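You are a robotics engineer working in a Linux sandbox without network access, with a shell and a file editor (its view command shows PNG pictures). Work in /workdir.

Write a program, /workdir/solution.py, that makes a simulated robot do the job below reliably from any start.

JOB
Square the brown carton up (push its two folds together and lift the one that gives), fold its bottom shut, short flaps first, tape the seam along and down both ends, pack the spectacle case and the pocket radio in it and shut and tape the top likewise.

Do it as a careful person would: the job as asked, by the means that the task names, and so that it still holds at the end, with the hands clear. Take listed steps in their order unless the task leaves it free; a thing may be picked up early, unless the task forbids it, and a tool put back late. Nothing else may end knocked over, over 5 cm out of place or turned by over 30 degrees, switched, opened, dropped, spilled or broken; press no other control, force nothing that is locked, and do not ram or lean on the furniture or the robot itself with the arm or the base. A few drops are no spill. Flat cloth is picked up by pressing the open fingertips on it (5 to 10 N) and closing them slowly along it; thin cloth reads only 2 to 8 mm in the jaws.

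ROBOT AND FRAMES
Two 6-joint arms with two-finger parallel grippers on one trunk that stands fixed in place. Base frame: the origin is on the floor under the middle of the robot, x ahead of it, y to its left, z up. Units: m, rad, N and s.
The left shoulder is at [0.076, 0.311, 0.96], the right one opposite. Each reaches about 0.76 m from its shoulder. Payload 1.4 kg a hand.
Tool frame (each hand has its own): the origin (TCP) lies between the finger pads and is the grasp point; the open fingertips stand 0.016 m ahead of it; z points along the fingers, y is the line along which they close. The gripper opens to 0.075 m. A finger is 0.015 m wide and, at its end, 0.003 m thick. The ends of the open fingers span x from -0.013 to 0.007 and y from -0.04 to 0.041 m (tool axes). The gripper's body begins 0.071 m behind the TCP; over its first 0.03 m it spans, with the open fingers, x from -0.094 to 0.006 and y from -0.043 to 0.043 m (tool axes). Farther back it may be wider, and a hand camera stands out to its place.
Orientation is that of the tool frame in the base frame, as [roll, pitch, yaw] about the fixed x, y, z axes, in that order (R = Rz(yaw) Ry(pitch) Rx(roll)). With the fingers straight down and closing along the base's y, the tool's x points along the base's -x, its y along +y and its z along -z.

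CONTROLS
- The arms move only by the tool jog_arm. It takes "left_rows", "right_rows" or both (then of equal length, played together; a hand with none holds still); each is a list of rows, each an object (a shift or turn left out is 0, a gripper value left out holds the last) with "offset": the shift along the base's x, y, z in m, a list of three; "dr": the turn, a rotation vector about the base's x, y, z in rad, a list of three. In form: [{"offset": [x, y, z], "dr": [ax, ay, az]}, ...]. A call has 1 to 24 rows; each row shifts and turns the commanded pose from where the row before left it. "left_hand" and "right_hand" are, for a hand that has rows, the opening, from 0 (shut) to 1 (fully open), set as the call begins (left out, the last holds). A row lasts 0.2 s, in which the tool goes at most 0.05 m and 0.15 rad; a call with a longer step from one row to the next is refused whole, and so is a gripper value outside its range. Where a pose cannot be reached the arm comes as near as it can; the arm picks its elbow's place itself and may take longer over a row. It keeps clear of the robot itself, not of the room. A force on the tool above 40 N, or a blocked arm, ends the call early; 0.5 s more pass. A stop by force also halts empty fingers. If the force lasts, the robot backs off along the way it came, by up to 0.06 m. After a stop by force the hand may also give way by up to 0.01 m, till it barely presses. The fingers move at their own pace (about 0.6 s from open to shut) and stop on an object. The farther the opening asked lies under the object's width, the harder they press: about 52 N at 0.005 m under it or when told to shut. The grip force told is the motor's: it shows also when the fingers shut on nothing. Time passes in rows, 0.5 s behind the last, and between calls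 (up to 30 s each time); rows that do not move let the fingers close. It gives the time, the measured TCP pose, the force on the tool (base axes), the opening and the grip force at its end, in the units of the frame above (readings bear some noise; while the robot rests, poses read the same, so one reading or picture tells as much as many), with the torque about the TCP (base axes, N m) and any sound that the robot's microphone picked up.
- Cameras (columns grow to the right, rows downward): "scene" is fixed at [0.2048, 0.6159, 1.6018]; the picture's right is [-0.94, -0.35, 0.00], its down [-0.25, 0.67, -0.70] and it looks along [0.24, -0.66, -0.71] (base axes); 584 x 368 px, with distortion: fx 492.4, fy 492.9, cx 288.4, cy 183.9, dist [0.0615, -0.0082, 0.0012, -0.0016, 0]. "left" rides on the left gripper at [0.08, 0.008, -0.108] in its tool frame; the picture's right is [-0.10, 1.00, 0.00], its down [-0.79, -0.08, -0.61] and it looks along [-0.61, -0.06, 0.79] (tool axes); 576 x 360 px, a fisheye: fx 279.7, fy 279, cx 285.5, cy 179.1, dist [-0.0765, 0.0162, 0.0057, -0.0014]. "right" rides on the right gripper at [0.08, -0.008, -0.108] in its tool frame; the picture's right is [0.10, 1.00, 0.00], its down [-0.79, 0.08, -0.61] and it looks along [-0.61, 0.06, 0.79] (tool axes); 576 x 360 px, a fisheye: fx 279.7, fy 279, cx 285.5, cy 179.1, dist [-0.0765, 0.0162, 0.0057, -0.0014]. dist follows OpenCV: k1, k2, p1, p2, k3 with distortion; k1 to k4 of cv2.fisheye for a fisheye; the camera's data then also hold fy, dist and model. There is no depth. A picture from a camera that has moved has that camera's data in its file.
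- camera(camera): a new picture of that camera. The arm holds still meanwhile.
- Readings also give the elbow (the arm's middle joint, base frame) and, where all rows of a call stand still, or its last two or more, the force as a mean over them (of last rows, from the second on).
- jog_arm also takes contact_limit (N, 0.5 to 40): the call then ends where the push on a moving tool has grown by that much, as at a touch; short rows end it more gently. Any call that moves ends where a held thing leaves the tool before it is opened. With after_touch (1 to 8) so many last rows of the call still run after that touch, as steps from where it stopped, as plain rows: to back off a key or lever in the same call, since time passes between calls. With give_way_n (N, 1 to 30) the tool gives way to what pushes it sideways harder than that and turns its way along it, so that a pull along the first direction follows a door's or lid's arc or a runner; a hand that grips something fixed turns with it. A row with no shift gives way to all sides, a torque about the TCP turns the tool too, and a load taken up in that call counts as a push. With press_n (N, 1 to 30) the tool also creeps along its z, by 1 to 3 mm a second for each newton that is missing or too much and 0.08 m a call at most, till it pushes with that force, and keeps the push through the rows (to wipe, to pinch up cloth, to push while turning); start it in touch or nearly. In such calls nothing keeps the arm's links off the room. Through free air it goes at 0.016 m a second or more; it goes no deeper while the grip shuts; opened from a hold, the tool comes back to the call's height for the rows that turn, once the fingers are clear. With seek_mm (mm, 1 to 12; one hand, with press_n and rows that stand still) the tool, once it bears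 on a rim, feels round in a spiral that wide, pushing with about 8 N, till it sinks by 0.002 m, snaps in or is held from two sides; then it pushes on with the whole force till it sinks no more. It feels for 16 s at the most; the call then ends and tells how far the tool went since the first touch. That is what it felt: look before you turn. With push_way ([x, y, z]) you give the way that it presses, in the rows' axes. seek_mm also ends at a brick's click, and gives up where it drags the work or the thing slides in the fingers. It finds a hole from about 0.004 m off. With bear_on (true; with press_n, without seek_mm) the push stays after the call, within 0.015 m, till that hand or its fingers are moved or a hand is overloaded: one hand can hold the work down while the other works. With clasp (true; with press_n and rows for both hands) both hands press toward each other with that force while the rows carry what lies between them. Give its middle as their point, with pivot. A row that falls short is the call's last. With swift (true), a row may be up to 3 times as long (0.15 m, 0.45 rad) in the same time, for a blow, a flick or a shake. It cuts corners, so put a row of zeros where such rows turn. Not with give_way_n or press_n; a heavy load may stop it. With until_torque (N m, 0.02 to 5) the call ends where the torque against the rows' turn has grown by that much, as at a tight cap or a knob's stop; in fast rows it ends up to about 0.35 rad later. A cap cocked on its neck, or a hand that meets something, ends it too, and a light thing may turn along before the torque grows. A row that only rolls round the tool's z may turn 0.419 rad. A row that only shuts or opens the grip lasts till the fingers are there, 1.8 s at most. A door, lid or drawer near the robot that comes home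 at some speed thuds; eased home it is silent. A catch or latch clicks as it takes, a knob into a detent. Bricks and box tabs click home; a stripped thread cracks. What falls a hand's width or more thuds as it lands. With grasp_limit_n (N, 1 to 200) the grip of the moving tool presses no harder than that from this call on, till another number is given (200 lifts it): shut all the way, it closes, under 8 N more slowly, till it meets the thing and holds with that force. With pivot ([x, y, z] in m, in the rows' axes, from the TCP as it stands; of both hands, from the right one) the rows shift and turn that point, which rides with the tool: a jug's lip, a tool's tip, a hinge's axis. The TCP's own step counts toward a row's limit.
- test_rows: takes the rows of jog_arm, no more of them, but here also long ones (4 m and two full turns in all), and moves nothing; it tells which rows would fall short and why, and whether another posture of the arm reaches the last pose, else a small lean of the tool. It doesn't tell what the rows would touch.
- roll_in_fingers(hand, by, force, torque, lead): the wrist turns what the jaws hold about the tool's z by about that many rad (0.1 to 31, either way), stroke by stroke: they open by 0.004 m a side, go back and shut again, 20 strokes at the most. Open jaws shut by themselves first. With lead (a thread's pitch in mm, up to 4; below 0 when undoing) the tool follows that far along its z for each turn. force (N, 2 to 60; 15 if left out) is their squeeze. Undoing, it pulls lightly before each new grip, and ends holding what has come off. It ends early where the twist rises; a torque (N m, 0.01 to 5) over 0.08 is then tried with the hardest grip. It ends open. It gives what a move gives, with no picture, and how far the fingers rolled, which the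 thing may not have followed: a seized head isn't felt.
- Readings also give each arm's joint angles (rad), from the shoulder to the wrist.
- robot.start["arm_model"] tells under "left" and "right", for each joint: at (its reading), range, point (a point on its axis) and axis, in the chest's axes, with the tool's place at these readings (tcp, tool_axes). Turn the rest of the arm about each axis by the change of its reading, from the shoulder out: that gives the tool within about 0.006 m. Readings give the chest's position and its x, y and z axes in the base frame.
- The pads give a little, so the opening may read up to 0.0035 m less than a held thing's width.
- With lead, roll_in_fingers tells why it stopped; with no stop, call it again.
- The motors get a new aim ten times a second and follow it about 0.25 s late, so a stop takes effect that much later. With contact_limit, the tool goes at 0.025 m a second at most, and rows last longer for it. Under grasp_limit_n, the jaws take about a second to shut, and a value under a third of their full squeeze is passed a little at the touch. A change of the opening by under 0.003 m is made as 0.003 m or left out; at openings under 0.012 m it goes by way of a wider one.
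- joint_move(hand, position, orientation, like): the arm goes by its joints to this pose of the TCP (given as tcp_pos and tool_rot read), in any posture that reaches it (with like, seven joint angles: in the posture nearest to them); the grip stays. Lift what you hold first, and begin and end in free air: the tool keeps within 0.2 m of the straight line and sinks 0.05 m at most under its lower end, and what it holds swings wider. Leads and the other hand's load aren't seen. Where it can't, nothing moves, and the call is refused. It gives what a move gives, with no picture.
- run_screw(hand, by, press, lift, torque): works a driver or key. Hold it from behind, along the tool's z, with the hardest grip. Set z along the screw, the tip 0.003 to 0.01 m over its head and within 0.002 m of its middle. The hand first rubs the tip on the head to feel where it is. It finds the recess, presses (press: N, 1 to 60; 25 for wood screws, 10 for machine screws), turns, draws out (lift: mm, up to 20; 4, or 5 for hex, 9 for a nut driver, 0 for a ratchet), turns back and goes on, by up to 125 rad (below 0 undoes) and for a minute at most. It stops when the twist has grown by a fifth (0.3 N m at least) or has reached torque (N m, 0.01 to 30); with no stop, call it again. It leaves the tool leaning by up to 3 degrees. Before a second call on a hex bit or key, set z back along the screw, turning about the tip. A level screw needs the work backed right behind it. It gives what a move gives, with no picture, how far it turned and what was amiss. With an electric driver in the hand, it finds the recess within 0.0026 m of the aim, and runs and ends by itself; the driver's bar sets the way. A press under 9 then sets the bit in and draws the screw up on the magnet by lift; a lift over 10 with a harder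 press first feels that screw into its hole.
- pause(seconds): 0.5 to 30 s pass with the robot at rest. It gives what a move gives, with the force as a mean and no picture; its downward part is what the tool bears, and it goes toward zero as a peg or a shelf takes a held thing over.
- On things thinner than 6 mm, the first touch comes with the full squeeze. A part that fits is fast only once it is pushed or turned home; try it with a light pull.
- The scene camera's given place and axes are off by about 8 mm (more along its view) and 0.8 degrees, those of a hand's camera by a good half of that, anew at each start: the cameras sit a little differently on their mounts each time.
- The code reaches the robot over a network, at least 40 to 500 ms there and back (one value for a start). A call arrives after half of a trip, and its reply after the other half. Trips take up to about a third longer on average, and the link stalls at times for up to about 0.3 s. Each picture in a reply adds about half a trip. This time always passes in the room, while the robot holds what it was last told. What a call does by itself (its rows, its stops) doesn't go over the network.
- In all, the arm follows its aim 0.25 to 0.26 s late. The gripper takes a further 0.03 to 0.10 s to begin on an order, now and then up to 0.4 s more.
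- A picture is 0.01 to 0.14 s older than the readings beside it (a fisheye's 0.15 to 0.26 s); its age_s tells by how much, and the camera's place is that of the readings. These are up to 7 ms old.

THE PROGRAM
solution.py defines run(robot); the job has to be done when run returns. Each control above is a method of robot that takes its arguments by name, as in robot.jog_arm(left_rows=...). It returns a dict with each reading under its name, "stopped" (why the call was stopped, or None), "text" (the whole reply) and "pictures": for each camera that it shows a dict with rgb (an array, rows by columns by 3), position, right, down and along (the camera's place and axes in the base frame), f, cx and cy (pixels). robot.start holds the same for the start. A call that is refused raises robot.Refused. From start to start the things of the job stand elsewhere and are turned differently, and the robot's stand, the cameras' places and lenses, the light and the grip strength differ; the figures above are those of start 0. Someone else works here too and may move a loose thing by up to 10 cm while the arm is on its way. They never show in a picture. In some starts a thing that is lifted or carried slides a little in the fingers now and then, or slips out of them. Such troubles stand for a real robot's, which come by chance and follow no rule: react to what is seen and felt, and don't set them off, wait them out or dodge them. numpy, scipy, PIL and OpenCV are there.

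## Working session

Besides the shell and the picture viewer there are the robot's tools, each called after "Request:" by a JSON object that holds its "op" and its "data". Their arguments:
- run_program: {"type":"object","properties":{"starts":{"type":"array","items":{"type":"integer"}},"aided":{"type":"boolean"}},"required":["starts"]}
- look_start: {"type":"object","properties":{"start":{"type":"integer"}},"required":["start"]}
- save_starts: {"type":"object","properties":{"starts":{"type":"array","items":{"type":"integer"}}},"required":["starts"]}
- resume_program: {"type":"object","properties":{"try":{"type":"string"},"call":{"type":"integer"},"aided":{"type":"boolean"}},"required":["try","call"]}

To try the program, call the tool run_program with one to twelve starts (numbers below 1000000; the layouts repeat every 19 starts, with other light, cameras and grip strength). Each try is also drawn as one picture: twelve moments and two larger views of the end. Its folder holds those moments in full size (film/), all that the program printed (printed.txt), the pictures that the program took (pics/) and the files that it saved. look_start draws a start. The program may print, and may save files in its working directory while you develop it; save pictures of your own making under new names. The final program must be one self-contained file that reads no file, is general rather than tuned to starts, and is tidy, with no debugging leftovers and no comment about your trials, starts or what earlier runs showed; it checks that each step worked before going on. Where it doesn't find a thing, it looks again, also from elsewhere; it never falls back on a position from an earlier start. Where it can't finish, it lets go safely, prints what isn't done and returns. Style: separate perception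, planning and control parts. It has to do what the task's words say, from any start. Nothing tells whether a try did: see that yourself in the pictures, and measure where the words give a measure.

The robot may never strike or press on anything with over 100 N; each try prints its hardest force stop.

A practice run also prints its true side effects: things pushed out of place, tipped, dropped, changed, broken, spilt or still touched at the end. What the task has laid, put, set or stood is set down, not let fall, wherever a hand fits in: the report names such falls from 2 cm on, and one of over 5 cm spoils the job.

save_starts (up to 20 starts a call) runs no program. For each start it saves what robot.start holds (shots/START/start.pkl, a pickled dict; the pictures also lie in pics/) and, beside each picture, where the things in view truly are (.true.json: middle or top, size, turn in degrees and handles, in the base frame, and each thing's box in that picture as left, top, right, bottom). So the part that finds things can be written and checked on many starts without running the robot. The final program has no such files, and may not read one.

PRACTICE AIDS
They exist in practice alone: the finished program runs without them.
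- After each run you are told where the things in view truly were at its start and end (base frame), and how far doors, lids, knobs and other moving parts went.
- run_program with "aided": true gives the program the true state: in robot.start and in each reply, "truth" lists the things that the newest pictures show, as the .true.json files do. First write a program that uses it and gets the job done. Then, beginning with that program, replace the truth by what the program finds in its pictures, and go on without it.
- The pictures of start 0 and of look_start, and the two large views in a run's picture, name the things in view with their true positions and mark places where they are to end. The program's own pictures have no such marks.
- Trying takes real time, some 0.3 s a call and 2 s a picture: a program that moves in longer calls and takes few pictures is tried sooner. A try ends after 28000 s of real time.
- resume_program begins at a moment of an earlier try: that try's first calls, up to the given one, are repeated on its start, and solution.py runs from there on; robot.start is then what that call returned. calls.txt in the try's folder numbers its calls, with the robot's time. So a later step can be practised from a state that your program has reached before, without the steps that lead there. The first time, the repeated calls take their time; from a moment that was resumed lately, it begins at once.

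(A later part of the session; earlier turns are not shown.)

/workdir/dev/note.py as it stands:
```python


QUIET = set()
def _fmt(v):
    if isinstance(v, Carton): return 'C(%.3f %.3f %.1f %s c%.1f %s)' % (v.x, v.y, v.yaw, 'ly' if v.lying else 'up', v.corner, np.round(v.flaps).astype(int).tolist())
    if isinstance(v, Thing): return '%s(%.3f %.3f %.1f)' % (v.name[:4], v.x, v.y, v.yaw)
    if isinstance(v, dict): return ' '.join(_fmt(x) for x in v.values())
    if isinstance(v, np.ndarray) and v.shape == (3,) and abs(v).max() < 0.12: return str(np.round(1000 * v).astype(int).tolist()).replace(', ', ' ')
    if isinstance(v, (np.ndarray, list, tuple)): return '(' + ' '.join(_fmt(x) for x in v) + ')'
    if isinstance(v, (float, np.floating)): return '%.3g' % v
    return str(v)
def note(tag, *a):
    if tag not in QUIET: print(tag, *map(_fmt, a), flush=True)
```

```bash
cd /workdir; grep -n "^class \|^def \|^[A-Z_]* = " dev/src/5_planning.py; sed -n '/^class Grasp/,/^class Packing/p' dev/src/5_planning.py
```

```text
5:class Aim:
26:def poses_of(aims):
30:def room(spheres, boxes, other=None):
39:def route(arm, start, goal, shape, boxes, other):
81:def way_out(hand, tcp, axes, shape, boxes, other):
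93:def viewpoint(hand, target, wanted, boxes, other):
113:def ease(hand, tcp, axes, scenes, shape, other=None):
122:def overall(eases):
126:ATTITUDES = np.array([tool(yaw, tilt, roll) for yaw in range(0, 360, 20) for tilt in (10, 28, 46, 64, 80)
130:def purchase(axes, ways):
136:def attitude(hand, points, shares, scenes, other=None, tilt=90, ways=None, spin=ZERO):
166:def footing(carton, world):
174:def best_place(thing, rate, start, spread, content=0.0):
181:class Squaring:
253:def squaring_place(world):
267:def pinching(centre, axes, wall, angle, slant, side, reach):
279:class Upending:
330:def upending_place(carton, world, target):
340:class Clasping:
366:class Sliding(Clasping):
393:def sliding_for(carton, target, boxes):
402:class Tipping(Clasping):
426:class Creasing:
451:class Grasp:
507:CARRYINGS = [Grasp(Gun, np.array([ahead, 0, 0]), tool(0, tilt)) for ahead, tilt in ((0, 20), (0.012, 31), (0.02, 41))]
508:TAPING = Grasp(Gun, np.array([0.028, 0, 0.002]), tool(0, 14, 180))
509:RIM_PINCHES = [Grasp(Tray, np.array([along, across, 0.014]), tool(turn, tilt)) for along in (-0.108, 0.108)
513:def taking_ease(hand, grasps, thing, boxes):
519:class Seam:
585:class Stroke(namedtuple('Stroke', 'wall side angle hold', defaults=[0])):
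612:def full_bend(carton, strokes):
616:def folding_attitude(hand, carton, strokes, boxes, other=None):
633:def easiest_strokes(carton, choices, boxes, others):
647:def folding_place(carton, world):
656:def taping_place(carton, world, content=0.0):
669:def tipping_place(carton, world):
679:def clear_place(carton, world):
687:def carrying_for(guns, world):
693:def parking_place(gun, carrying, work, world):
708:def resting_place(home, carrying, world):
721:class Packing:
756:PACKINGS = {kind: [Packing(kind, turn, tilt) for tilt in (39, 44, 49) for turn in (0, 180)] for kind in Packing.BERTHS}
759:def packing_for(item, carton, boxes):
769:def is_berthed(item, carton):
777:def drawing_for(item, carton, boxes):
789:def nominal_packing(world):
793:def packing_place(carton, world, content=0.0):
809:def pinch_for(trays, world):
819:def tray_place(world):
class Grasp:
    """How the tool sits on a kind of thing: the TCP and the tool's axes in the thing's own frame."""
    kind: type
    point: np.ndarray
    axes: np.ndarray

    BACK = 0.1

    @property
    def opening(self):
        return min(self.kind.width + 0.035, OPEN)

    def in_tool(self, points):
        return (points - self.point) @ self.axes

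    def shape(self):
        """Spheres round the hand and the thing, in the tool frame."""
        spheres = self.kind.own_spheres()
        spheres[:, :3] = self.in_tool(spheres[:, :3])
        return np.vstack([hand_spheres(self.kind.width), spheres])

    def held(self, tcp, axes):
        """The thing in a hand with that pose."""
        return Held(self.kind, tcp + axes @ self.in_tool(ZERO), axes @ self.axes.T)

    def on(self, thing, up=0.0, force=ZERO):
        """The aim that holds the thing where it is, or above that."""
        return Aim(thing.centre + up * UP, thing.axes @ self.axes, force, self.in_tool(ZERO))

    def before(self, thing, back=BACK):
        """The aim from which the open fingers go straight to the thing, and from which their camera sees it."""
        aim = self.on(thing)
        return aim.moved(-back * unit(aim.axes[:, 2] - 0.15 * UP))

    def stations(self, thing):
        """The aims before, at and after the taking of a thing."""
        return [self.before(thing), self.on(thing), self.on(thing, 0.06)]

    def skewed(self, hand, thing, boxes):
        """The grasp, turned as little as will let the hand reach a thing; the closing fingers then turn the thing.

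        Also gives how easy that is.
        """
        def axes(skews):
            return turned(np.radians(skews) @ np.eye(3)[[0, 2]]) @ self.axes

        def rate(skews):
            tcp = poses_of(self.stations(thing))[0]
            turns = np.stack([thing.axes @ axes(skews)] * 3, 1)
            eases = ease(hand, tcp, turns, [boxes] * 3, hand_spheres(self.opening))
            return np.minimum(eases.min(-1), 0.55) - norm(skews) / 50

        score, skew = maximise(rate, (0, 0), (10, 10), 40, 5)
        return replace(self, axes=axes(skew)), score


CARRYINGS = [Grasp(Gun, np.array([ahead, 0, 0]), tool(0, tilt)) for ahead, tilt in ((0, 20), (0.012, 31), (0.02, 41))]
TAPING = Grasp(Gun, np.array([0.028, 0, 0.002]), tool(0, 14, 180))
RIM_PINCHES = [Grasp(Tray, np.array([along, across, 0.014]), tool(turn, tilt)) for along in (-0.108, 0.108)
               for across in (-0.04, 0.04) for turn in (-90, 90) for tilt in (10, 18, 26, 34)]


def taking_ease(hand, grasps, thing, boxes):
    """How easily a hand takes a thing in each of the grasps."""
    tcp, axes = map(np.array, zip(*(poses_of(grasp.stations(thing)) for grasp in grasps)))
    return ease(hand, tcp, axes, [boxes] * 3, hand_spheres(grasps[0].opening)).min(-1)


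class Seam:
    """The way of the tape over a standing carton, from its right end to its left.

    A station is the roller's place along the carton and above its top, and the dip of the gun's nose.
    """
    WALL, OVER, LOW = END + Gun.ROLLER_RADIUS, Gun.ROLLER_RADIUS, -0.045
    START = [(0.175, -0.01, 80), (0.155, LOW, 80), (WALL, LOW, 80), (WALL, 0.0, 80), (0.07, OVER, 79)]
    MIDDLE = [(0.03, OVER, 52), (-0.02, OVER, 40)]
    FINISH = [(-0.07, OVER, 35), (-0.11, OVER, 30), (-WALL, -0.01, 28), (-WALL, LOW, 28), (-WALL, LOW, 56)]
    HOLDS = np.array([(0, 0.012, -64, 55, 64), (0, 0.024, -57, 55, 61), (-0.015, 0.031, -58, 58, 74),
                      (-0.028, 0.033, -57, 60, 75), (-0.01, 0.031, -52, 58, 61), (-0.026, 0.038, -52, 58, 66),
                      (-0.02, 0.036, -50, 58, 60), (-0.028, 0.042, -50, 61, 68), (-0.04, 0.058, -43, 56, 57)])

    def __init__(self, carton, grasp=TAPING):
        self.carton, self.along, self.grasp, self.aside = carton, carton.along, grasp, 0.05 * carton.across + 0.02 * UP
        self.tilt = np.interp(norm((carton.top - ARMS['left'].base) * [1, 1, 0]) + 0.3 * (carton.top[2] - 0.905),
                              [0.58, 0.7], [38, 60])

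    def rolling(self, along, up, dip, push=0.0, lift=0.0):
        gun = frame(-self.carton.across, self.along * cos(dip) - UP * sin(dip))
        return Aim(self.carton.top + along * self.along + up * UP, gun @ self.grasp.axes,
                   push * self.along + lift * UP, self.grasp.in_tool(Gun.ROLLER))

    def pressing(self, up=0.0, force=ZERO):
        """The left hand's open fingers on both long flaps."""
        return Aim(self.carton.top - 0.025 * self.along + up * UP, tool(self.carton.yaw, self.tilt), force)

    def swept(self, stations):
        """Spheres round the right arm and the gun at the stations."""
        q = ARMS['right'].solve(*poses_of([self.rolling(*station) for station in stations]))[0]
        return ARMS['right'].spheres(q, self.grasp.shape()).reshape(-1, 4)

    def ease(self, boxes):
        aims = [self.rolling(*station) for station in self.START + self.MIDDLE + self.FINISH]
        taping = ease('right', *poses_of(aims), [boxes] * len(aims), self.grasp.shape())
        pressing = ease('left', *poses_of([self.pressing(), self.pressing(0.07)]), [boxes] * 2, hand_spheres(0.05),
                        self.swept(self.START[:-1]))
        return min(taping.min(), pressing.min(), self.steadying_ease(boxes)(self.HOLDS).max() + 0.25)

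    def steadying_ease(self, boxes):
        """A function that rates holds on the top: rows of the tip's place along and across, swing, tilt and roll."""
        scenes, shape = [boxes + self.carton.hull()], hand_spheres(0)
        stations = ((ZERO, self.swept(self.FINISH)), (self.aside, self.swept(self.START[-1:] + self.MIDDLE)))

        def rate(holds):
            points, axes = self.holds(holds)
            eases = [ease('left', (points + shift - axes @ TIP)[:, None], axes[:, None], scenes, shape, other)
                     for shift, other in stations]
            return np.minimum(np.min(eases, 0)[:, 0], 0.9) - np.abs(holds[:, :2]) @ [3, 10]

        return rate

    def holds(self, holds):
        offsets = np.clip(holds[:, :2], [-0.055, 0], [0.055, 0.062])
        points = self.carton.top + offsets @ np.array([self.along, self.carton.across]) + 0.002 * UP
        return points, tool(self.carton.yaw + holds[:, 2], holds[:, 3], holds[:, 4])

    def steadying(self, boxes):
        """Where the left fingertips can hold the carton down, near its middle and clear of the tape gun's finish."""
        rate = self.steadying_ease(boxes)
        best = maximise(rate, self.HOLDS[np.argmax(rate(self.HOLDS))], [0.02, 0.01, 8, 6, 15], 64, 8)[1]
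        points, axes = self.holds(best[None])
        note('steadying', rate(best[None])[0], best)
        return Aim(points[0], axes[0])


class Stroke(namedtuple('Stroke', 'wall side angle hold', defaults=[0])):
    """A fingertip's push on a flap: how far aside from its middle, and to which angle.

    With `hold`, the flap comes to lie on something at about that angle, and the tip then bears on it that much harder.
    """

    def angle_at(self, carton, bend):
        return min(carton.flaps[self.wall] + bend, self.angle)

    def touch(self, carton, bend, off=0.0):
        """The fingertip's place when the flap is bent by so much, and the flap's normal."""
        angle = self.angle_at(carton, bend)
        reach = np.interp(angle, [0, 50, 140], [0.064, 0.058, 0.042]) if self.wall < NEAR else 0.054
        point, normal = carton.on_flap(self.wall, angle, reach, self.side)
        return point + off * normal, normal

    def holds(self, carton, bend):
        return self.hold > 0 and carton.flaps[self.wall] + bend > self.angle + 1

    def force(self, carton, bend):
        """The push on the flap; on an upright one it also bears down, which keeps the carton from sliding."""
        angle, normal = self.angle_at(carton, bend), self.touch(carton, bend)[1]
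        push = np.interp(angle, [0, 100, 143, 154], [3, 3.5, 5, 7]) if self.wall < NEAR else 5.5
        push *= np.interp(angle - carton.flaps[self.wall], [0, 25], [0.3, 1])
        return -push * (normal + 0.25 * max(cos(angle), 0) * UP) - self.hold * self.holds(carton, bend) * UP


def full_bend(carton, strokes):
    return max(stroke.angle - carton.flaps[stroke.wall] for stroke in strokes.values())


def folding_attitude(hand, carton, strokes, boxes, other=None):
    """A hand's attitude for its stroke. Unless the other hand's spheres are given, it keeps to its half of the carton.

    A hand that is to hold a short flap leaves room for the far flap to be folded.
    """
    stroke, shares, offs = strokes[hand], (0, 0, 0.25, 0.5, 0.75, 1), (0.025, 0.004, 0.004, 0.004, 0.004, 0.004)
    if other is None:
        axes = yawed(carton.yaw - 45 * (stroke.wall >= NEAR))
        boxes = boxes + [Box(carton.centre - SIDES[hand] * 0.096 * axes[:, 0], axes, np.array([0.1, 0.2, 0.4]))]
    bends = np.multiply(shares, full_bend(carton, {hand: stroke}))
    angles = [{each.wall: each.angle_at(carton, bend) for each in strokes.values()} for bend in bends]
    scenes = [boxes + carton.folded(flaps).parts() for flaps in angles]
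    if stroke.hold and stroke.wall < NEAR:
        scenes[-1] += [carton.folded({FAR: angle}).parts()[3 * FAR + 1] for angle in (20, 35, 50, Creasing.DEEPEST)]
    return attitude(hand, [stroke.touch(carton, bend, off)[0] for bend, off in zip(bends, offs)], shares, scenes, other)


def easiest_strokes(carton, choices, boxes, others):
    """The first choice of strokes that is easy enough, else the easiest; and the hands' attitudes for it."""
    best = (-np.inf,)
    for strokes in choices:
        found = {hand: folding_attitude(hand, carton, strokes, boxes, others.get(hand)) for hand in strokes}
        score = min(score for _, score in found.values())
        note('strokes', list(strokes.values()), [score for _, score in found.values()])
        if score > best[0]:
            best = score, strokes, {hand: axes for hand, (axes, _) in found.items()}
        if score > 0.7:
            break
    return best[1:]


def folding_place(carton, world):
    """Where, and how turned, both hands reach the standing carton's short flaps with ease."""
    def rate(there):
        away = np.hypot(3 * (there.x - 0.42), 2 * (there.y + 0.13)) + 0.015 * abs(there.yaw + 80)
        return min(footing(there, world), 1) - away

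    return best_place(carton, rate, [0.44, -0.16, -80], [0.03, 0.05, 4])


def taping_place(carton, world, content=0.0):
    """Where, and how turned, the standing carton is best taped."""
    boxes = world.surroundings(Gun.name)

    def rate(there):
        shut = there.folded(dict.fromkeys(range(4), 90))
        placing = min(footing(shut, world), (there.x - world.front - 0.07) / 0.02)
        away = 1.5 * np.hypot(there.x - 0.44, there.y + 0.11) + 0.01 * abs(there.yaw + 39)
        return min(Seam(shut).ease(boxes), placing, 1) - away

    return best_place(carton, rate, [0.47, -0.13, -40], [0.025, 0.04, 5], content)


def tipping_place(carton, world):
    """Where the standing carton is best tipped away from the robot."""
    def rate(there):
        edge = there.x - carton.depth * there.across[0] - END * abs(there.along[0]) - world.front
        placing = min(footing(there, world), footing(Tipping(there).outcome, world), edge / 0.02 + 2.5, 1)
        return placing - 2 * np.hypot(there.x - 0.43, there.y + 0.12) - 0.015 * abs(there.yaw + 78)

    return best_place(carton, rate, [0.45, -0.15, -78], [0.03, 0.04, 6])


def clear_place(carton, world):
    """The nearest place at which the carton leaves the reserved places free."""
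    def rate(there):
        return min(footing(there, world), 1) - 3 * there.apart(carton) - 0.005 * abs(there.yaw + 70)

    return best_place(carton, rate, [carton.x, carton.y - 0.03, -60], [0.02, 0.05, 10], 0.3)


def carrying_for(guns, world):
    """The first grasp that takes the tape gun with ease at each of these places, else the easiest."""
    boxes = world.surroundings(Gun.name)
    return max(CARRYINGS, key=lambda grasp: round(min(grasp.skewed('right', gun, boxes)[1] for gun in guns), 2))


def parking_place(gun, carrying, work, world):
    """Where the tape gun can be laid down from the carrying grasp and taken in the taping grasp, clear of the work."""
    boxes, body = world.surroundings(Gun.name), Gun.own_spheres()[:, :3]

    def rate(there):
        aims = [grasp.on(there, up) for grasp in (carrying, TAPING) for up in (0, 0.09)]
        way = np.array([body @ on.axes.T + on.centre for on in (gun.toward(there, share) for share in (0.3, 0.6, 1))])
        clear = min((norm((way[-1] - work.place)[:, :2]).min() - 0.17) / 0.05, box_distance(way, boxes).min() / 0.04,
                    (there.x - world.front - 0.02) / 0.04)
        eases = ease('right', *poses_of(aims), [boxes] * len(aims), hand_spheres(0.055))
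        return min(eases.min(), clear, 1) - norm(there.place - gun.place) - 0.002 * abs(there.yaw - gun.yaw)

    return best_place(gun, rate, [gun.x - 0.03, -0.58, 55], [0.03, 0.05, 15])


def resting_place(home, carrying, world):
    """The place nearest to its own at which the tape gun can be laid down from a grasp."""
    boxes = world.surroundings(Gun.name)

    def rate(there):
        aims = [carrying.on(there, up) for up in (0, 0.08)]
        shift = there.place - home.place + 0.075 * (there.along - home.along)
        away = np.hypot(norm(shift), 0.0015 * (there.yaw - home.yaw))
        return min(ease('right', *poses_of(aims), [boxes] * 2, hand_spheres(0.055)).min(), 0.45) - 6 * away

    return best_place(home, rate, [home.x, home.y, home.yaw], [0.015, 0.015, 8])


class Packing:
```

```bash
cd /workdir; sed -n '/^class Gun/,/^class /p' dev/src/3_things.py; sed -n '/^class Thing/,/^class /p' dev/src/3_things.py; sed -n '/^class World/,$p' dev/src/3_things.py; ls runs/139_start1065; sed -n 268,282p runs/139_start1065/calls.txt | cut -c1-250
```

```text
class Gun(Thing):
    """The tape gun on its side. Its origin is where it is gripped, its x axis runs along the handle to the roller."""
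    name, colour, rounding, width = 'tape gun', 'warm', 0.001, 0.022

    HEIGHT, WEIGHT, SQUEEZE = 0.021, 5.0, 200
    ROLL, ROLL_RADIUS = np.array([0.111, 0.027, 0.009]), 0.053
    ROLLER, ROLLER_RADIUS = np.array([0.216, -0.032, 0.008]), 0.012
    MASS_CENTRE, HUB, roaming = np.array([0.085, 0.018, 0.008]), ROLL, (0.15, 0.15, 180)
    HANDLE = span((-0.079, -0.011, -0.007), (0.043, 0.011, 0.023))
    RUN = Box(np.array([0.184, 0.003, 0.008]), yawed(-62), np.array([0.054, 0.0012, 0.024]))

    @property
    def centre(self):
        return self.place + (TABLE + self.HEIGHT) * UP

    @classmethod
    def own_parts(cls):
        """The handle, the tape's run to the roller, and the roll as a twelve-sided prism."""
        half = np.array([cls.ROLL_RADIUS * 0.983, cls.ROLL_RADIUS * 0.263 + 0.002, 0.026])
        return [cls.HANDLE, cls.RUN] + [Box(cls.ROLL, yawed(a), half) for a in range(0, 180, 30)]

    @classmethod
    def own_spheres(cls):
        spheres = [(x, 0, z, 0.014) for x in (-0.068, -0.035, 0, 0.035) for z in (-0.004, 0.02)]
        spheres += [(*(cls.ROLL + 0.028 * heading(a)), 0.031) for a in range(0, 360, 60)]
        nose = ((0.216, -0.032), (0.193, -0.012), (0.17, -0.002))
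        return np.array(spheres + [(x, y, z, 0.013) for x, y in nose for z in (-0.009, 0.025)])

    def parts(self):
        return placed(self.own_parts(), self.centre, self.axes)

    def probes(self):
        top = self.ROLL + (TABLE + self.HEIGHT + 0.026) * UP
        circle = np.array([heading(a) for a in range(0, 360, 30)])
        handle = lattice(np.linspace(-0.072, 0.036, 8), (-0.005, 0.005), TABLE + self.HEIGHT + 0.018)
        return [(np.vstack([handle, top + 0.022 * circle]), 'red'), (top + 0.044 * circle, 'brown')]

    def hull(self):
        body = [self.HANDLE, Box(self.ROLL, np.eye(3), np.array([0.05, 0.05, 0.029])),
                span((0.14, -0.044, -0.021), (0.228, 0.01, 0.035))]
        return placed(body, self.centre, self.axes)


class Held:
class Thing:
    """Something on the table. It is made of boxes (`parts`) with rounded edges and shows in one `colour`.

    `leeway` is how far each of its parameters may be off, `roaming` how far round its place it is sought. `probes` are
    points in its own level frame, each set with the colour that it shows; `HUB` is the middle of the most striking.
    `PLAIN` is about the share of its outline that shows in its colour.
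    """
    x: float
    y: float
    yaw: float

    HUB, PLAIN, rounding = ZERO, 1.0, 0.0
    leeway, roaming = (0.05, 0.05, 20.0), (0.12, 0.12, 35)

    @property
    def place(self):
        return np.array([self.x, self.y, 0.0])

    @property
    def along(self):
        return heading(self.yaw)

    @property
    def across(self):
        return heading(self.yaw + 90)

    @property
    def axes(self):
        return yawed(self.yaw)

    def at(self, place, yaw):
        return replace(self, x=place[0], y=place[1], yaw=yaw)

    def toward(self, other, share):
        return self.at(self.place + share * (other.place - self.place), self.yaw + share * (other.yaw - self.yaw))

    def apart(self, other):
        """How far the other lies from this one, a degree of turn counting as two millimetres."""
        return np.hypot(norm(other.place - self.place), 0.002 * (other.yaw - self.yaw))

    def varied(self, by):
        return replace(self, x=self.x + by[0], y=self.y + by[1], yaw=self.yaw + by[2])

    def hull(self):
        return self.parts()

    def fallen(self):
        """The other states that the thing may be in after it has slipped out of the fingers here."""
        return ()


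def lattice(xs, ys, z):
    return np.array([(x, y, z) for x in xs for y in ys])


def ring(half_x, half_y, z):
    return np.vstack([lattice(np.linspace(-half_x, half_x, 7), (-half_y, half_y), z),
                      lattice((-half_x, half_x), np.linspace(-half_y, half_y, 6)[1:-1], z)])


@dataclass(frozen=True)
class Carton(Thing):
class World:
    """What is known of the table: the things on it by name, its front and left edges, and the places to be kept free.

    After a move that may have failed, a thing has other states in which it may be, until it is seen again.
    """

    def __init__(self):
        self.things, self.otherwise, self.front, self.left, self.reserved = {}, {}, None, None, []

    @property
    def carton(self):
        return self.things[Carton.name]

    @property
    def items(self):
        return [thing for thing in self.things.values() if isinstance(thing, Item)]

    def put(self, thing, *otherwise):
        self.things[thing.name], self.otherwise[thing.name] = thing, otherwise

    def without(self, *names):
        world = copy(self)
        world.things = {name: thing for name, thing in self.things.items() if name not in names}
        return world

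    def obstacles(self, *without):
        return [box for thing in self.without(*without).things.values() for box in thing.hull()]

    def surroundings(self, *without):
        """All obstacles but the carton."""
        return self.obstacles(Carton.name, *without)


calls.txt
film
film.png
pics
printed.txt
solution.py
268 532.7 s camera
269 535.3 s jog_arm
270 536.7 s jog_arm
271 538.8 s jog_arm
272 541.6 s jog_arm
273 543.9 s jog_arm
274 545.7 s jog_arm
275 550.2 s jog_arm
276 552.2 s pause
277 553.4 s joint_move
278 554.5 s joint_move
279 555.7 s jog_arm
280 557.1 s pause
281 557.6 s camera
282 558.3 s camera
```

```bash
cd /workdir; ls runs/139_start1065/pics | tail -60; sed -n 276,420p runs/139_start1065/calls.txt | cut -c1-60 | awk '{printf "%s:%s ", $1, $4}'; echo; cat dev/go.sh; cat dev/h_roll.py; cat dev/hook.py; cat dev/h_drop2.py
```

```text
383_left.json
383_left.png
384_right.json
384_right.png
385_scene.json
385_scene.png
387_left.json
387_left.png
388_right.json
388_right.png
389_scene.json
389_scene.png
394_left.json
394_left.png
395_right.json
395_right.png
396_scene.json
396_scene.png
398_left.json
398_left.png
399_right.json
399_right.png
400_scene.json
400_scene.png
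405_left.json
405_left.png
406_right.json
406_right.png
407_scene.json
407_scene.png
409_left.json
409_left.png
410_right.json
410_right.png
411_scene.json
411_scene.png
416_left.json
416_left.png
417_right.json
417_right.png
418_scene.json
418_scene.png
429_left.json
429_left.png
430_right.json
430_right.png
431_scene.json
431_scene.png
436_left.json
436_left.png
437_right.json
437_right.png
438_scene.json
438_scene.png
452_left.json
452_left.png
453_right.json
453_right.png
454_scene.json
454_scene.png
276:pause 277:joint_move 278:joint_move 279:jog_arm 280:pause 281:camera 282:camera 283:camera 284:jog_arm 285:pause 286:camera 287:camera 288:camera 289:pause 290:jog_arm 291:jog_arm 292:pause 293:camera 294:camera 295:camera 296:pause 297:jog_arm 298:jog_arm 299:pause 300:camera 301:camera 302:camera 303:pause 304:jog_arm 305:jog_arm 306:pause 307:camera 308:camera 309:camera 310:pause 311:jog_arm 312:jog_arm 313:pause 314:camera 315:camera 316:camera 317:pause 318:jog_arm 319:jog_arm 320:pause 321:camera 322:camera 323:camera 324:pause 325:jog_arm 326:jog_arm 327:pause 328:camera 329:camera 330:camera 331:pause 332:camera 333:camera 334:camera 335:pause 336:jog_arm 337:jog_arm 338:pause 339:camera 340:camera 341:camera 342:pause 343:camera 344:camera 345:camera 346:pause 347:jog_arm 348:jog_arm 349:pause 350:camera 351:camera 352:camera 353:pause 354:camera 355:camera 356:camera 357:pause 358:jog_arm 359:jog_arm 360:pause 361:camera 362:camera 363:camera 364:pause 365:camera 366:camera 367:camera 368:pause 369:jog_arm 370:jog_arm 371:pause 372:camera 373:camera 374:camera 375:pause 376:camera 377:camera 378:camera 379:jog_arm 380:jog_arm 381:jog_arm 382:pause 383:camera 384:camera 385:camera 386:jog_arm 387:jog_arm 388:jog_arm 389:jog_arm 390:jog_arm 391:jog_arm 392:jog_arm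 393:jog_arm 394:jog_arm 395:pause 396:camera 397:camera 398:camera 399:jog_arm 400:jog_arm 401:jog_arm 402:pause 403:camera 404:camera 405:camera 406:jog_arm 407:jog_arm 408:jog_arm 409:jog_arm 410:jog_arm 411:jog_arm 412:jog_arm 413:jog_arm 414:jog_arm 415:jog_arm 416:jog_arm 417:jog_arm 418:pause 419:camera 420:camera 
#!/bin/bash
# go.sh [-s 'stop step'] [-r runs/NNN_startS/state_C.pkl] [extra hook files]: dev build
cd /workdir; : > /tmp/opt.py
while getopts "s:r:" o; do case $o in
 s) echo "STOP = '$OPTARG'" >> /tmp/opt.py;;
 r) python -c "import base64,zlib;print('RESUME =',repr(base64.b64encode(zlib.compress(open('$OPTARG','rb').read()))))" >> /tmp/opt.py;;
esac; done; shift $((OPTIND-1))
cat dev/src/*.py dev/note.py dev/hook.py /tmp/opt.py "$@" > solution.py; python -m py_compile solution.py
_turn = Job.turn_over
def turn_(self):
    if not self.tipped:
        self.tipped = True; CALL[0] = 356
        a = self.arms; a.command, a.adrift = {h: read_pose(a.reading, h) for h in HANDS}, set(HANDS)
        c = Carton(0.437, -0.115, -77, lying=False, flaps=(90,) * 4); self.world.put(Tipping(c).outcome)
        self.recover(); self.check(Carton.name)
    _turn(self)
Job.turn_over = turn_
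MOST = 6; QUIET.discard('look')


# ---- dev hook: truth log, saved state
import pickle, base64, zlib, traceback, sys, time, dataclasses, os
CALL = [0]; NO = [0]; TRUTH = {}; SHOTS = []; LOG = []; STOP = None; RESUME = None; JOB = [None]
def freeze(v):
    if isinstance(v, type): return ('@t', v.__name__)
    if isinstance(v, Packing): return ('@p', v.kind.__name__, PACKINGS[v.kind].index(v))
    if dataclasses.is_dataclass(v): return ('@d', type(v).__name__, {f.name: freeze(getattr(v, f.name)) for f in dataclasses.fields(v)})
    if isinstance(v, (World, Calibration)): return ('@o', type(v).__name__, freeze(vars(v)))
    if isinstance(v, (Stroke, Box)): return ('@s', tuple(v), type(v).__name__)
    if isinstance(v, dict): return {k: freeze(x) for k, x in v.items()}
    if isinstance(v, (list, tuple)): return type(v)(freeze(x) for x in v)
    return v.copy() if isinstance(v, np.ndarray) else v
def thaw(v):
    if isinstance(v, tuple) and v and isinstance(v[0], str):
        if v[0] == '@t': return globals()[v[1]]
        if v[0] == '@p': return PACKINGS[globals()[v[1]]][v[2]]
        if v[0] == '@s': return globals()[v[2]](*v[1])
        if v[0] == '@d':
            K = globals()[v[1]]; return K(**{k: thaw(x) for k, x in v[2].items() if k in {f.name for f in dataclasses.fields(K)}})
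        if v[0] == '@o':
            o = globals()[v[1]](); vars(o).update(thaw(v[2])); return o
    if isinstance(v, dict): return {k: thaw(x) for k, x in v.items()}
    if isinstance(v, (list, tuple)): return type(v)(thaw(x) for x in v)
    return v
def true_carton(T):
    W = {n.split()[2]: t for n, t in T.items() if n.endswith('wall')}; C = {k: np.array(t['centre']) for k, t in W.items()}
    f = T.get('brown carton'); o = {}
    if f: C['front'] = np.array(f['centre']); o['yaw'] = f['yaw']; o['tilt'] = f['tilt']
    for k in ('left', 'right', 'back'):
        if k in W: o['corner'] = W[k]['now'] if k != 'back' else 180 - W[k]['now']; break
    for a, b in (('front', 'back'), ('left', 'right')):
        if a in C and b in C: o['c'] = (C[a] + C[b]) / 2
    if 'c' not in o and f and f['tilt'] < 3 and 'corner' in o: o['c'] = C['front'] + 0.075 * cos(o['corner']) * heading(f['yaw'])
    if 'left' in C and 'right' in C: o['yaw'] = bearing(C['right'] - C['left']); o['roll'] = np.degrees(np.arcsin(unit(C['right'] - C['left'])[2]))
    o['flaps'] = ' '.join(m[0] + ':' + '/'.join('%.0f' % T[n]['now'] if n in T else '-' for n in ('brown carton %s %s flap' % (w, m) for w in ('left', 'right', 'front', 'back'))) for m in ('bottom', 'top'))
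    return o
def true_other(T, name):
    n = {'tape gun': 'red tape gun', 'tray': 'lost property tray'}.get(name, name)
    if n not in T: return None
    t = T[n]; c = np.array(t['centre'])
    if name == 'tape gun': c = c + yawed(t['yaw']) @ [-0.075, -0.018, 0]
    return dict(c=c, yaw=t['yaw'] + 90 * (name in ('spectacle case', 'tray')), tilt=t['tilt'])
def versus(thing, T):
    o = true_carton(T) if thing.name == 'carton' else true_other(T, thing.name)
    if not o or not T: return ''
    s = 'ERR'
    if 'c' in o: s += ' %.0f %.0f' % tuple(1000 * (thing.place - o['c'])[:2]) + ' z%.3f' % o['c'][2]
    if 'yaw' in o: s += ' y%.1f' % wrap(thing.yaw - o['yaw'], 180)
    if 'tilt' in o: s += ' t%d' % o['tilt']
    if 'corner' in o: s += ' c=%.0f' % o['corner']
    return s + ' ' + o.get('flaps', '')
_call, _view, _locate, _shoot, _survey = Arms.call, Eyes.view, Eyes.locate, Eyes.shoot, Eyes.survey
def call_(self, control, **a):
    CALL[0] += 1; r = _call(self, control, **a)
    if control == 'camera': TRUTH.update({t['name']: t for t in r.get('truth', [])})
    if r.get('stopped') or any('out of reach' in k for k in r): both('  #%d STOP' % CALL[0], str(r.get('stopped'))[:150], [k[:5] + str(r[k])[:90] for k in r if 'out of reach' in k])
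    if r.get('heard') and str(r['heard']).replace('rip', '').replace('snap', '').strip(', '): both('  #%d heard' % CALL[0], str(r['heard'])[:60])
    return r
def view_(self, name, picture, reading):
    v = _view(self, name, picture, reading)
    v.raw = dict(name=name, call=CALL[0] if reading is not self.arms.robot.start else 0, lens={k: x for k, x in picture.items() if k != 'rgb'}, tint=v.tint,
                 reading={k: x for k, x in reading.items() if k not in ('pictures', 'text', 'truth', 'arm_model')}, shapes={h: hand_spheres(reading[h + '_finger_gap']) for h in HANDS})
    return v
def shoot_(self, *a, **k):
    TRUTH.clear(); return _shoot(self, *a, **k)
def dump():
    pickle.dump(LOG, open('looks.pkl', 'wb'))
def locate_(self, name, views, *a, **k):
    LOG.append(dict(name=name, call=CALL[0], views=[v.raw for v in views], world=freeze(self.world), cal=freeze(self.calibration), truth=dict(TRUTH), args=freeze((a, k)),
                    by=[sys._getframe(i).f_code.co_name for i in (1, 2, 3)])); dump()
    SEEN.clear(); ok = _locate(self, name, views, *a, **k)
    NO[0] += not ok
    (both if not ok and NO[0] < 7 or 'look' not in QUIET else lambda *a: print(*a, file=DETAIL, flush=True))('  #%d look' % CALL[0], 'ok' if ok else 'NO', *SEEN, _fmt(self.world.things[name]), versus(self.world.things[name], TRUTH))
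    return ok
_load = Eyes.locate_load
def load_(self, hand, views):
    LOG.append(dict(name='load', call=CALL[0], views=[v.raw for v in views], world=freeze(self.world), cal=freeze(self.calibration), truth=dict(TRUTH), hand=hand, load=freeze(self.arms.load[hand]), by=[sys._getframe(i).f_code.co_name for i in (1, 2, 3)])); dump()
    return _load(self, hand, views)
Eyes.locate_load = load_
def survey_(self, views):
    ok = _survey(self, views); print('  #%d survey' % CALL[0], ok, *[n[:4] + ' ' + versus(t, TRUTH).split(' b:')[0] for n, t in self.world.things.items() if n != 'leaflet']); return ok
Arms.call, Eyes.view, Eyes.locate, Eyes.shoot, Eyes.survey = call_, view_, locate_, shoot_, survey_
def both(*a): print(*a); print(*a, file=DETAIL, flush=True)
TROUBLES = []; MOST = 3
SEEN = []; _note = note
def note(tag, *a):
    if tag == 'locate': SEEN.append(','.join('%.2f/%.1f' % (s.agreement, 1000 * s.doubt) for s in a[1]))
    elif tag == 'TROUBLE':
        both('#%d TROUBLE' % CALL[0], [f.name for f in traceback.extract_tb(a[0].__traceback__)[1:] if f.name not in ('<lambda>', 'follow', 'send', 'sweep', 'track')]); TROUBLES.append(1)
        if len(TROUBLES) >= MOST: raise KeyboardInterrupt
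    elif tag in QUIET: print(tag, *map(_fmt, a), file=DETAIL, flush=True)
    else: _note(tag, *a)
    if tag == 'STEP':
        j = JOB[0]; print('#%d t=%.0f' % (CALL[0], j.arms.reading['time']), a[0], file=DETAIL)
        pickle.dump(dict(call=CALL[0], step=a[0], job=freeze({k: v for k, v in vars(j).items() if k not in ('arms', 'eyes')}), tints=j.eyes.tints,
                         arms=freeze({k: v for k, v in vars(j.arms).items() if k not in ('robot', 'reading')})), open('state_%d.pkl' % CALL[0], 'wb'))
        print('#%d %s' % (CALL[0], a[0][:12]), end=' ')
        if STOP and a[0].startswith(STOP): raise KeyboardInterrupt
QUIET |= {'drag', 'rim', 'place', 'slide', 'upend', 'clasp', 'crease', 'fold', 'roll', 'attitude', 'survey', 'STEP', 'steadying', 'packing for', 'look', 'gap', 'pressing', 'strokes', 'upending', 'creasing', 'peek', 'squaring place', 'folding place', 'taping place', 'tipping place', 'parking place', 'packing place'}
DETAIL = open('detail.txt', 'w') if 'OFFLINE' not in globals() else open(os.devnull, 'w')
_init, _steps, _run = Job.__init__, Job.steps, run
def init_(self, robot):
    _init(self, robot); JOB[0] = self
    if RESUME:
        S = pickle.loads(zlib.decompress(base64.b64decode(RESUME))); CALL[0] = S['call']
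        vars(self).update(thaw(S['job'])); vars(self.arms).update(thaw(S['arms'])); self.eyes = Eyes(self.arms, self.world); self.eyes.tints = S['tints']; self.first = S['step']
        for n in self.world.things: self.world.otherwise.setdefault(n, ())
def steps_(self):
    L = _steps(self); first = vars(self).pop('first', None)
    return L[[s[0] for s in L].index(first):] if first else L
Job.__init__, Job.steps = init_, steps_
def run(robot):
    t = time.process_time()
    try: _run(robot)
    except KeyboardInterrupt: pass
    except Exception as e: print('#%d FAIL' % CALL[0], repr(e), [f.name + ':%d' % f.lineno for f in traceback.extract_tb(e.__traceback__)[2:]])
    print('end #%d t=%.0f cpu=%.0f' % (CALL[0], JOB[0].arms.reading['time'], time.process_time() - t))
_follow = Arms.follow
def follow_(self, paths, step, **o):
    try: return _follow(self, paths, step, **o)
    finally:
        for h, p in paths.items():
            d = norm(p[-1][0] - read_pose(self.reading, h)[0])
            if d > 0.07: print('  #%d lead' % CALL[0], h, '%.3f' % d, [f.name for f in traceback.extract_stack()[-6:-2]], np.round(self.bias[h], 2), file=DETAIL)
Arms.follow = follow_

# test aid: lets the item go, leaning, at a chosen moment
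_reach, _sic = Arms.reach, Worker.stand_in_carton
def drop(arms, lean, shift=ZERO):
    a = arms.aim['left']; along = arms.held('left').axes[:, 0]; along = unit(along * [1, 1, 0])
    arms.send({'left': [Aim(a.point + shift, turned(lean * along) @ a.axes, at=a.at)]})
    arms.grip('left', 0.075); arms.wait(1); raise Trouble('test drop')
def sic_(self):
    how = DROPS.get(self.packing.kind.name)
    if how and how[0] == 'early':
        del DROPS[self.packing.kind.name]; drop(self.arms, *how[1:])
    _sic(self)
def reach_(self, aims, *a, **k):
    _reach(self, aims, *a, **k); g = self.load['left']; how = g and DROPS.get(g.kind.name)
    if how and how[0] == 'over' and sys._getframe(1).f_code.co_name == 'stand_in_carton':
        del DROPS[g.kind.name]; drop(self, *how[1:])
Arms.reach, Worker.stand_in_carton = reach_, sic_
MOST = 6
```

View /workdir/runs/139_start1065/film.png

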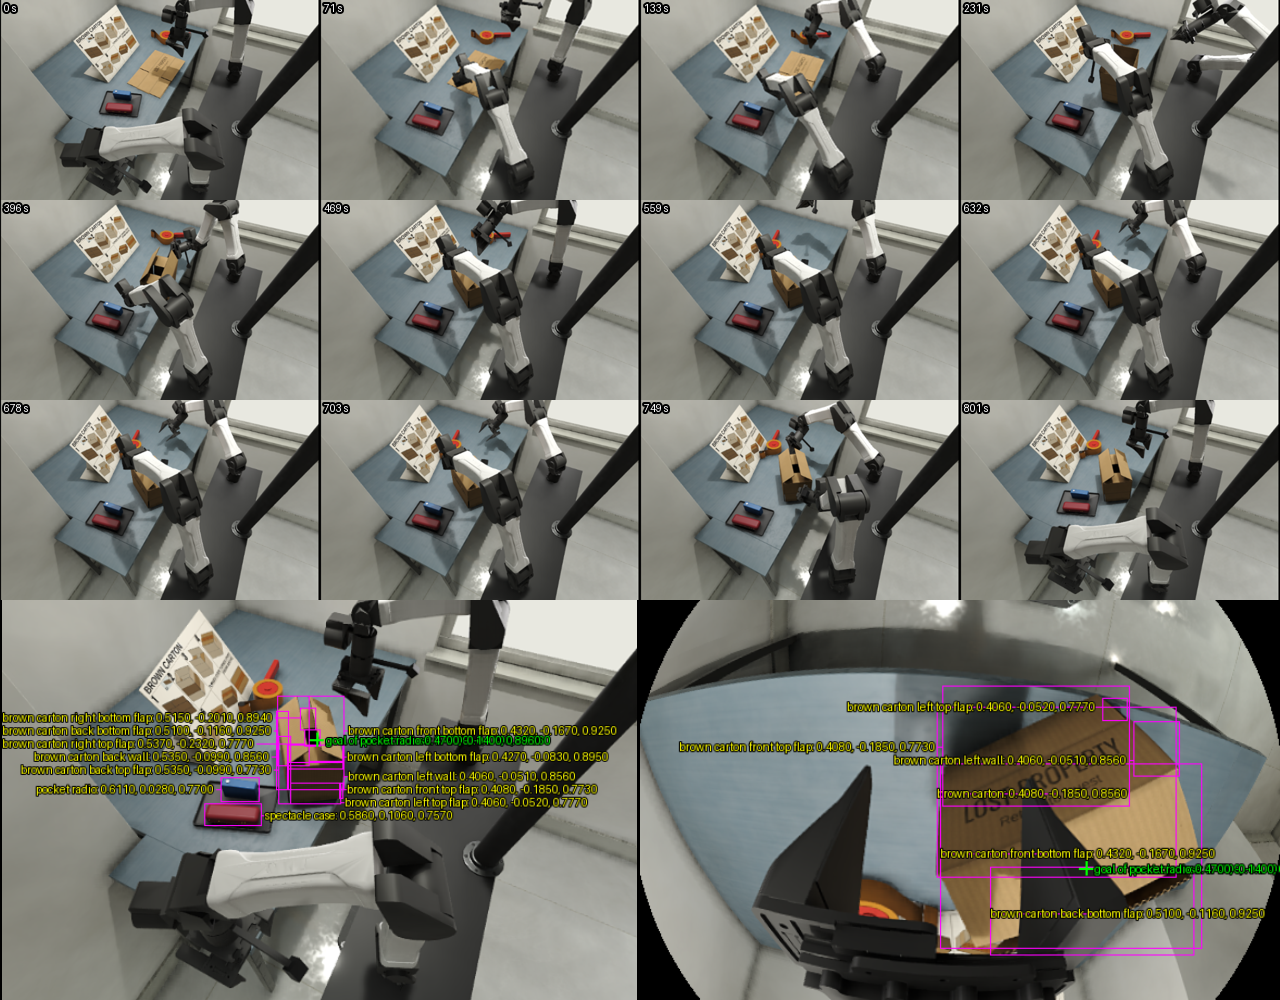

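```bash
cd /workdir; grep -l "held thing left" runs/*/printed.txt | while read f; do echo "$f: $(grep -c 'held thing left' $f) $(grep 'held thing left' $f | grep -o '(\(left\|right\) hand)' | tr '\n' ' ') | $(tail -1 $f | cut -c1-50)"; done; ls runs | wc -l
```

```text
runs/013_start12/printed.txt: 1 (right hand)  |    rest 2.0
runs/019_start11/printed.txt: 1 (right hand)  | [10s] t=70 c=[0.465, 0.04, 0.737] yaw=-88.0 tilt=0
runs/077_start3/printed.txt: 2 (left hand) (left hand)  | end #525 t=810 cpu=50
runs/082_start24/printed.txt: 2 (left hand) (left hand)  | end #769 t=1496 cpu=102
runs/103_start41/printed.txt: 2 (left hand) (left hand)  | end #795 t=1331 cpu=86
runs/104_start61/printed.txt: 2 (right hand) (right hand)  | end #769 t=1397 cpu=83
runs/109_start66/printed.txt: 2 (right hand) (right hand)  | end #717 t=1360 cpu=90
runs/109_start71/printed.txt: 2 (right hand) (right hand)  | end #750 t=1213 cpu=86
runs/109_start72/printed.txt: 2 (right hand) (right hand)  | end #802 t=1330 cpu=91
runs/110_start1002/printed.txt: 1 (left hand)  | The carton is packed and taped.
runs/110_start1003/printed.txt: 1 (right hand)  | The carton is packed and taped.
runs/122_start1012/printed.txt: 1 (left hand)  | Not done: packing the pocket radio; folding the to
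runs/127_start1023/printed.txt: 2 (right hand) (right hand)  | The carton is packed and taped.
runs/130_start1036/printed.txt: 1 (left hand)  | The carton is packed and taped.
runs/130_start1045/printed.txt: 1 (right hand)  | The carton is packed and taped.
runs/138_start1052/printed.txt: 2 (right hand) (right hand)  | The carton is packed and taped.
runs/139_start1065/printed.txt: 1 (right hand)  | Not done: taping the bottom; turning the carton ov
292
```

```bash
cd /workdir; sed -n 1,180p dev/src/5_planning.py
```

```text
# ======================================================================================================================
# Planning
# ======================================================================================================================
@dataclass(frozen=True, eq=False)
class Aim:
    """The tool's point `at` (in its own frame) is to be at `point`, pushing with `force`."""
    point: np.ndarray
    axes: np.ndarray
    force: np.ndarray = field(default_factory=ZERO.copy)
    at: np.ndarray = field(default_factory=TIP.copy)

    def pose(self):
        return self.point - self.axes @ self.at, self.axes

    def moved(self, shift, force=ZERO):
        return Aim(self.point + shift, self.axes, force, self.at)

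    def bearable(self, hand, most):
        """The aim with no more force than a command that leads by `most` gives; a longer lead counts as a block."""
        arm = ARMS[hand]
        q = arm.solve(*self.pose())[0]
        lead = norm(arm.pose(q + arm.lead(q, self.at, self.force))[0] - arm.pose(q)[0])
        return self.moved(ZERO, self.force * most / max(lead, most))


def poses_of(aims):
    return tuple(map(np.array, zip(*(aim.pose() for aim in aims))))


def room(spheres, boxes, other=None):
    """The free distance round each sphere: to the table, the robot's body, the boxes and the other arm's spheres."""
    centres = spheres[..., :3]
    free = np.minimum(centres[..., 2] - TABLE, box_distance(centres, boxes + BODY))
    if other is not None:
        free = np.minimum(free, sphere_distance(centres, other) - np.minimum(1.5 * spheres[..., 3], 0.025))
    return free - spheres[..., 3]


def route(arm, start, goal, shape, boxes, other):
    """Joint angles to pass through on the way to the goal, or None. Near its ends the way may be as tight as they."""
    levers = np.array([0.45, 0.45, 0.35, 0.2, 0.2, 0.08])
    steps = np.linspace(0, 1, 17)[:, None]
    rng = np.random.default_rng(0)

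    def far(a, b):
        return norm((a - b) * levers)

    def free(q):
        return room(arm.spheres(q, shape), boxes, other).min(-1)

    at_start, at_goal = free(start) - 0.002, free(goal) - 0.002

    def clear(q):
        need = np.minimum(0.03, np.minimum(at_start + 0.15 * far(q, start), at_goal + 0.15 * far(q, goal)))
        return (free(q) >= need) & (arm.solve(*arm.pose(q))[1] > 0)

    def joined(a, b):
        return clear(a[..., None, :] + (b - a)[..., None, :] * steps[1:-1]).all(-1)

    if joined(start, goal):
        return [goal]
    firsts = seconds = np.empty((0, 6))
    for spread in (0.2, 0.35, 0.5, 0.6, 0.8, 0.8):
        vias = start + (goal - start) * rng.random((200, 1)) + spread * rng.normal(size=(200, 6))
        vias = np.clip(vias, arm.LOW + 0.1, arm.HIGH - 0.1)
        vias = vias[clear(vias)]
        out, home = joined(start, vias), joined(goal, vias)
        if (out & home).any():
            vias = vias[out & home]
            return [vias[np.argmin(far(vias, start) + far(vias, goal))], goal]
        firsts, seconds = np.vstack([firsts, vias[out]]), np.vstack([seconds, vias[home]])
        if len(firsts) and len(seconds):
            length = far(firsts, start)[:, None] + far(firsts[:, None], seconds) + far(seconds, goal)
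            i, j = np.unravel_index(np.argsort(length, axis=None)[:120], length.shape)
            good = np.flatnonzero(joined(firsts[i], seconds[j]))
            if len(good):
                return [firsts[i[good[0]]], seconds[j[good[0]]], goal]
    return None


def way_out(hand, tcp, axes, shape, boxes, other):
    """The shift that gets a hand clear of what it touches: back along its fingers and up, unless that is barred."""
    arm, liked = ARMS[hand], unit(0.7 * UP - axes[:, 2])

    def score(ways):
        q, margin = arm.solve(tcp + unit(ways)[:, None] * np.array([[0.015], [0.035], [0.06]]), axes)
        free = np.minimum(room(arm.spheres(q, shape), boxes, other).min(-1), 0.025)
        return free.mean(-1) / 0.01 + np.minimum(10 * margin.min(-1), 1) + unit(ways) @ liked

    return 0.06 * unit(maximise(score, liked, [0.6] * 3, 48, 4)[1])


def viewpoint(hand, target, wanted, boxes, other):
    """An aim from which the hand's camera has the target in the free part of its picture, near the wanted place."""
    arm, place, shape = ARMS[hand], camera_mount(hand)[0], hand_spheres(OPEN)

    def poses(p):
        eye = wanted + p[:, :3]
        facing = frame(target - eye, unit(arm.base - target) * [1, 1, 0] - 0.5 * UP)
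        axes = facing @ about(2, p[:, 3]) @ about(1, 0.3 + p[:, 4])
        return eye - axes @ place, axes

    def score(p):
        q, margin = arm.solve(*poses(p))
        free = room(arm.spheres(q, shape), boxes, other).min(-1)
        off = 2 * norm(p[:, :3]) + 0.05 * np.abs(p[:, 3]) + 6 * p[:, 4] ** 2
        return np.minimum(margin / 0.1, 2) + np.minimum(free / 0.045, 1) - off

    tcp, axes = poses(maximise(score, np.zeros(5), [0.05, 0.05, 0.05, 0.5, 0.06])[1][None])
    return Aim(tcp[0], axes[0], at=ZERO)


def ease(hand, tcp, axes, scenes, shape, other=None):
    """How easily a hand takes a row of poses, each among its own boxes: 1 is ample, below 0 it cannot."""
    q, margin = ARMS[hand].solve(tcp, axes)
    spheres = ARMS[hand].spheres(q, shape)
    free = np.stack([room(spheres[..., k, :, :], boxes, other) for k, boxes in enumerate(scenes)], -2)
    from_tips = np.r_[norm((shape[:, :3] - TIP) * [1, 0, 1]), np.ones(len(Arm.LINK_RADII))]
    return np.minimum(np.minimum(margin / 0.35, (free / np.minimum(0.25 * from_tips, 0.02)).min(-1)), 1.2)


def overall(eases):
    return eases.min(-1) + 0.1 * eases.mean(-1)


ATTITUDES = np.array([tool(yaw, tilt, roll) for yaw in range(0, 360, 20) for tilt in (10, 28, 46, 64, 80)
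                      for roll in range(0, 360, 30)])


def purchase(axes, ways):
    """How well shut fingertips hold on surfaces in these directions: 1 with a flank, below 0 with their smooth end."""
    flank, end = ((ways * axes[..., k]).sum(-1) for k in (1, 2))
    return (np.degrees(np.arctan2(np.abs(flank), end)) - 33) / 10


def attitude(hand, points, shares, scenes, other=None, tilt=90, ways=None, spin=ZERO):
    """The easiest axes for a shut hand whose tip goes through the points, as a function of the share of the way.

    The fingers are at most `tilt` from pointing down and, if they can, keep a hold on surfaces in the directions
    `ways`. On its way the hand turns by about the rotation vector `spin`. Also gives how easy it is.
    """
    points, shape = np.array(points), hand_spheres(0)

    def rate(axes):
        eases = ease(hand, points - axes @ TIP, axes, scenes, shape, other)
        easy = overall(eases - 3 * np.maximum(cos(tilt) + axes[..., 2, 2], 0))
        return easy if ways is None else easy + np.clip(np.minimum(purchase(axes, ways).min(-1), 2 * easy), 0, 1)

    def varied(seed, p, shares):
        turn = (p[..., None, 3:] + spin / 2) * (2 * np.clip(shares, 0, 1)[:, None] - 1)
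        return turned(turn) @ turned(p[..., None, :3]) @ seed

    tried = varied(ATTITUDES[:, None], np.zeros(6), shares)
    reached = np.argsort(-ARMS[hand].solve(points - tried @ TIP, tried)[1].min(-1))[:300]
    seeds, scores, best = ATTITUDES[reached], rate(tried[reached]), []
    for _ in range(3):
        seed = seeds[np.argmax(scores)]
        scores[(seeds * seed).sum((1, 2)) > 2.2] = -np.inf
        best.append((*maximise(lambda p: rate(varied(seed, p, shares)) - (0.15 + 0.7 * norm(spin)) * norm(p[:, 3:]),
                               np.zeros(6), [0.2] * 3 + [0.12] * 3), seed))
    score, p, seed = max(best, key=lambda found: found[0])
    note('attitude', hand, score, np.degrees(2 * p[3:] + spin), '' if ways is None else purchase(varied(seed, p, shares), ways).min())
    return (lambda share: varied(seed, p, [share])[0]), score


def footing(carton, world):
    """How well a carton is placed: 1 if it is well on the table and clear of the other things, below 0 if it is not."""
    hull = carton.hull()[0]
    support = 0.06 if carton.lying or carton.shut else np.abs(hull.axes[0]) @ hull.half - 0.025
    inside = carton.x - world.front - support
    return min(inside, *(plan_distance(hull, box) for box in world.surroundings() + world.reserved)) / 0.018


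def best_place(thing, rate, start, spread, content=0.0):
    """The thing at the best-rated place round an x, y and yaw; it stays if that gains less than `content`."""
    score, best = maximise(lambda rows: np.array([rate(thing.at(row, row[2])) for row in rows]), start, spread, 40, 6)
    note('place', rate.__qualname__.split('.')[0], score, best, rate(thing))
    return thing if rate(thing) > score - content else thing.at(best, best[2])
```

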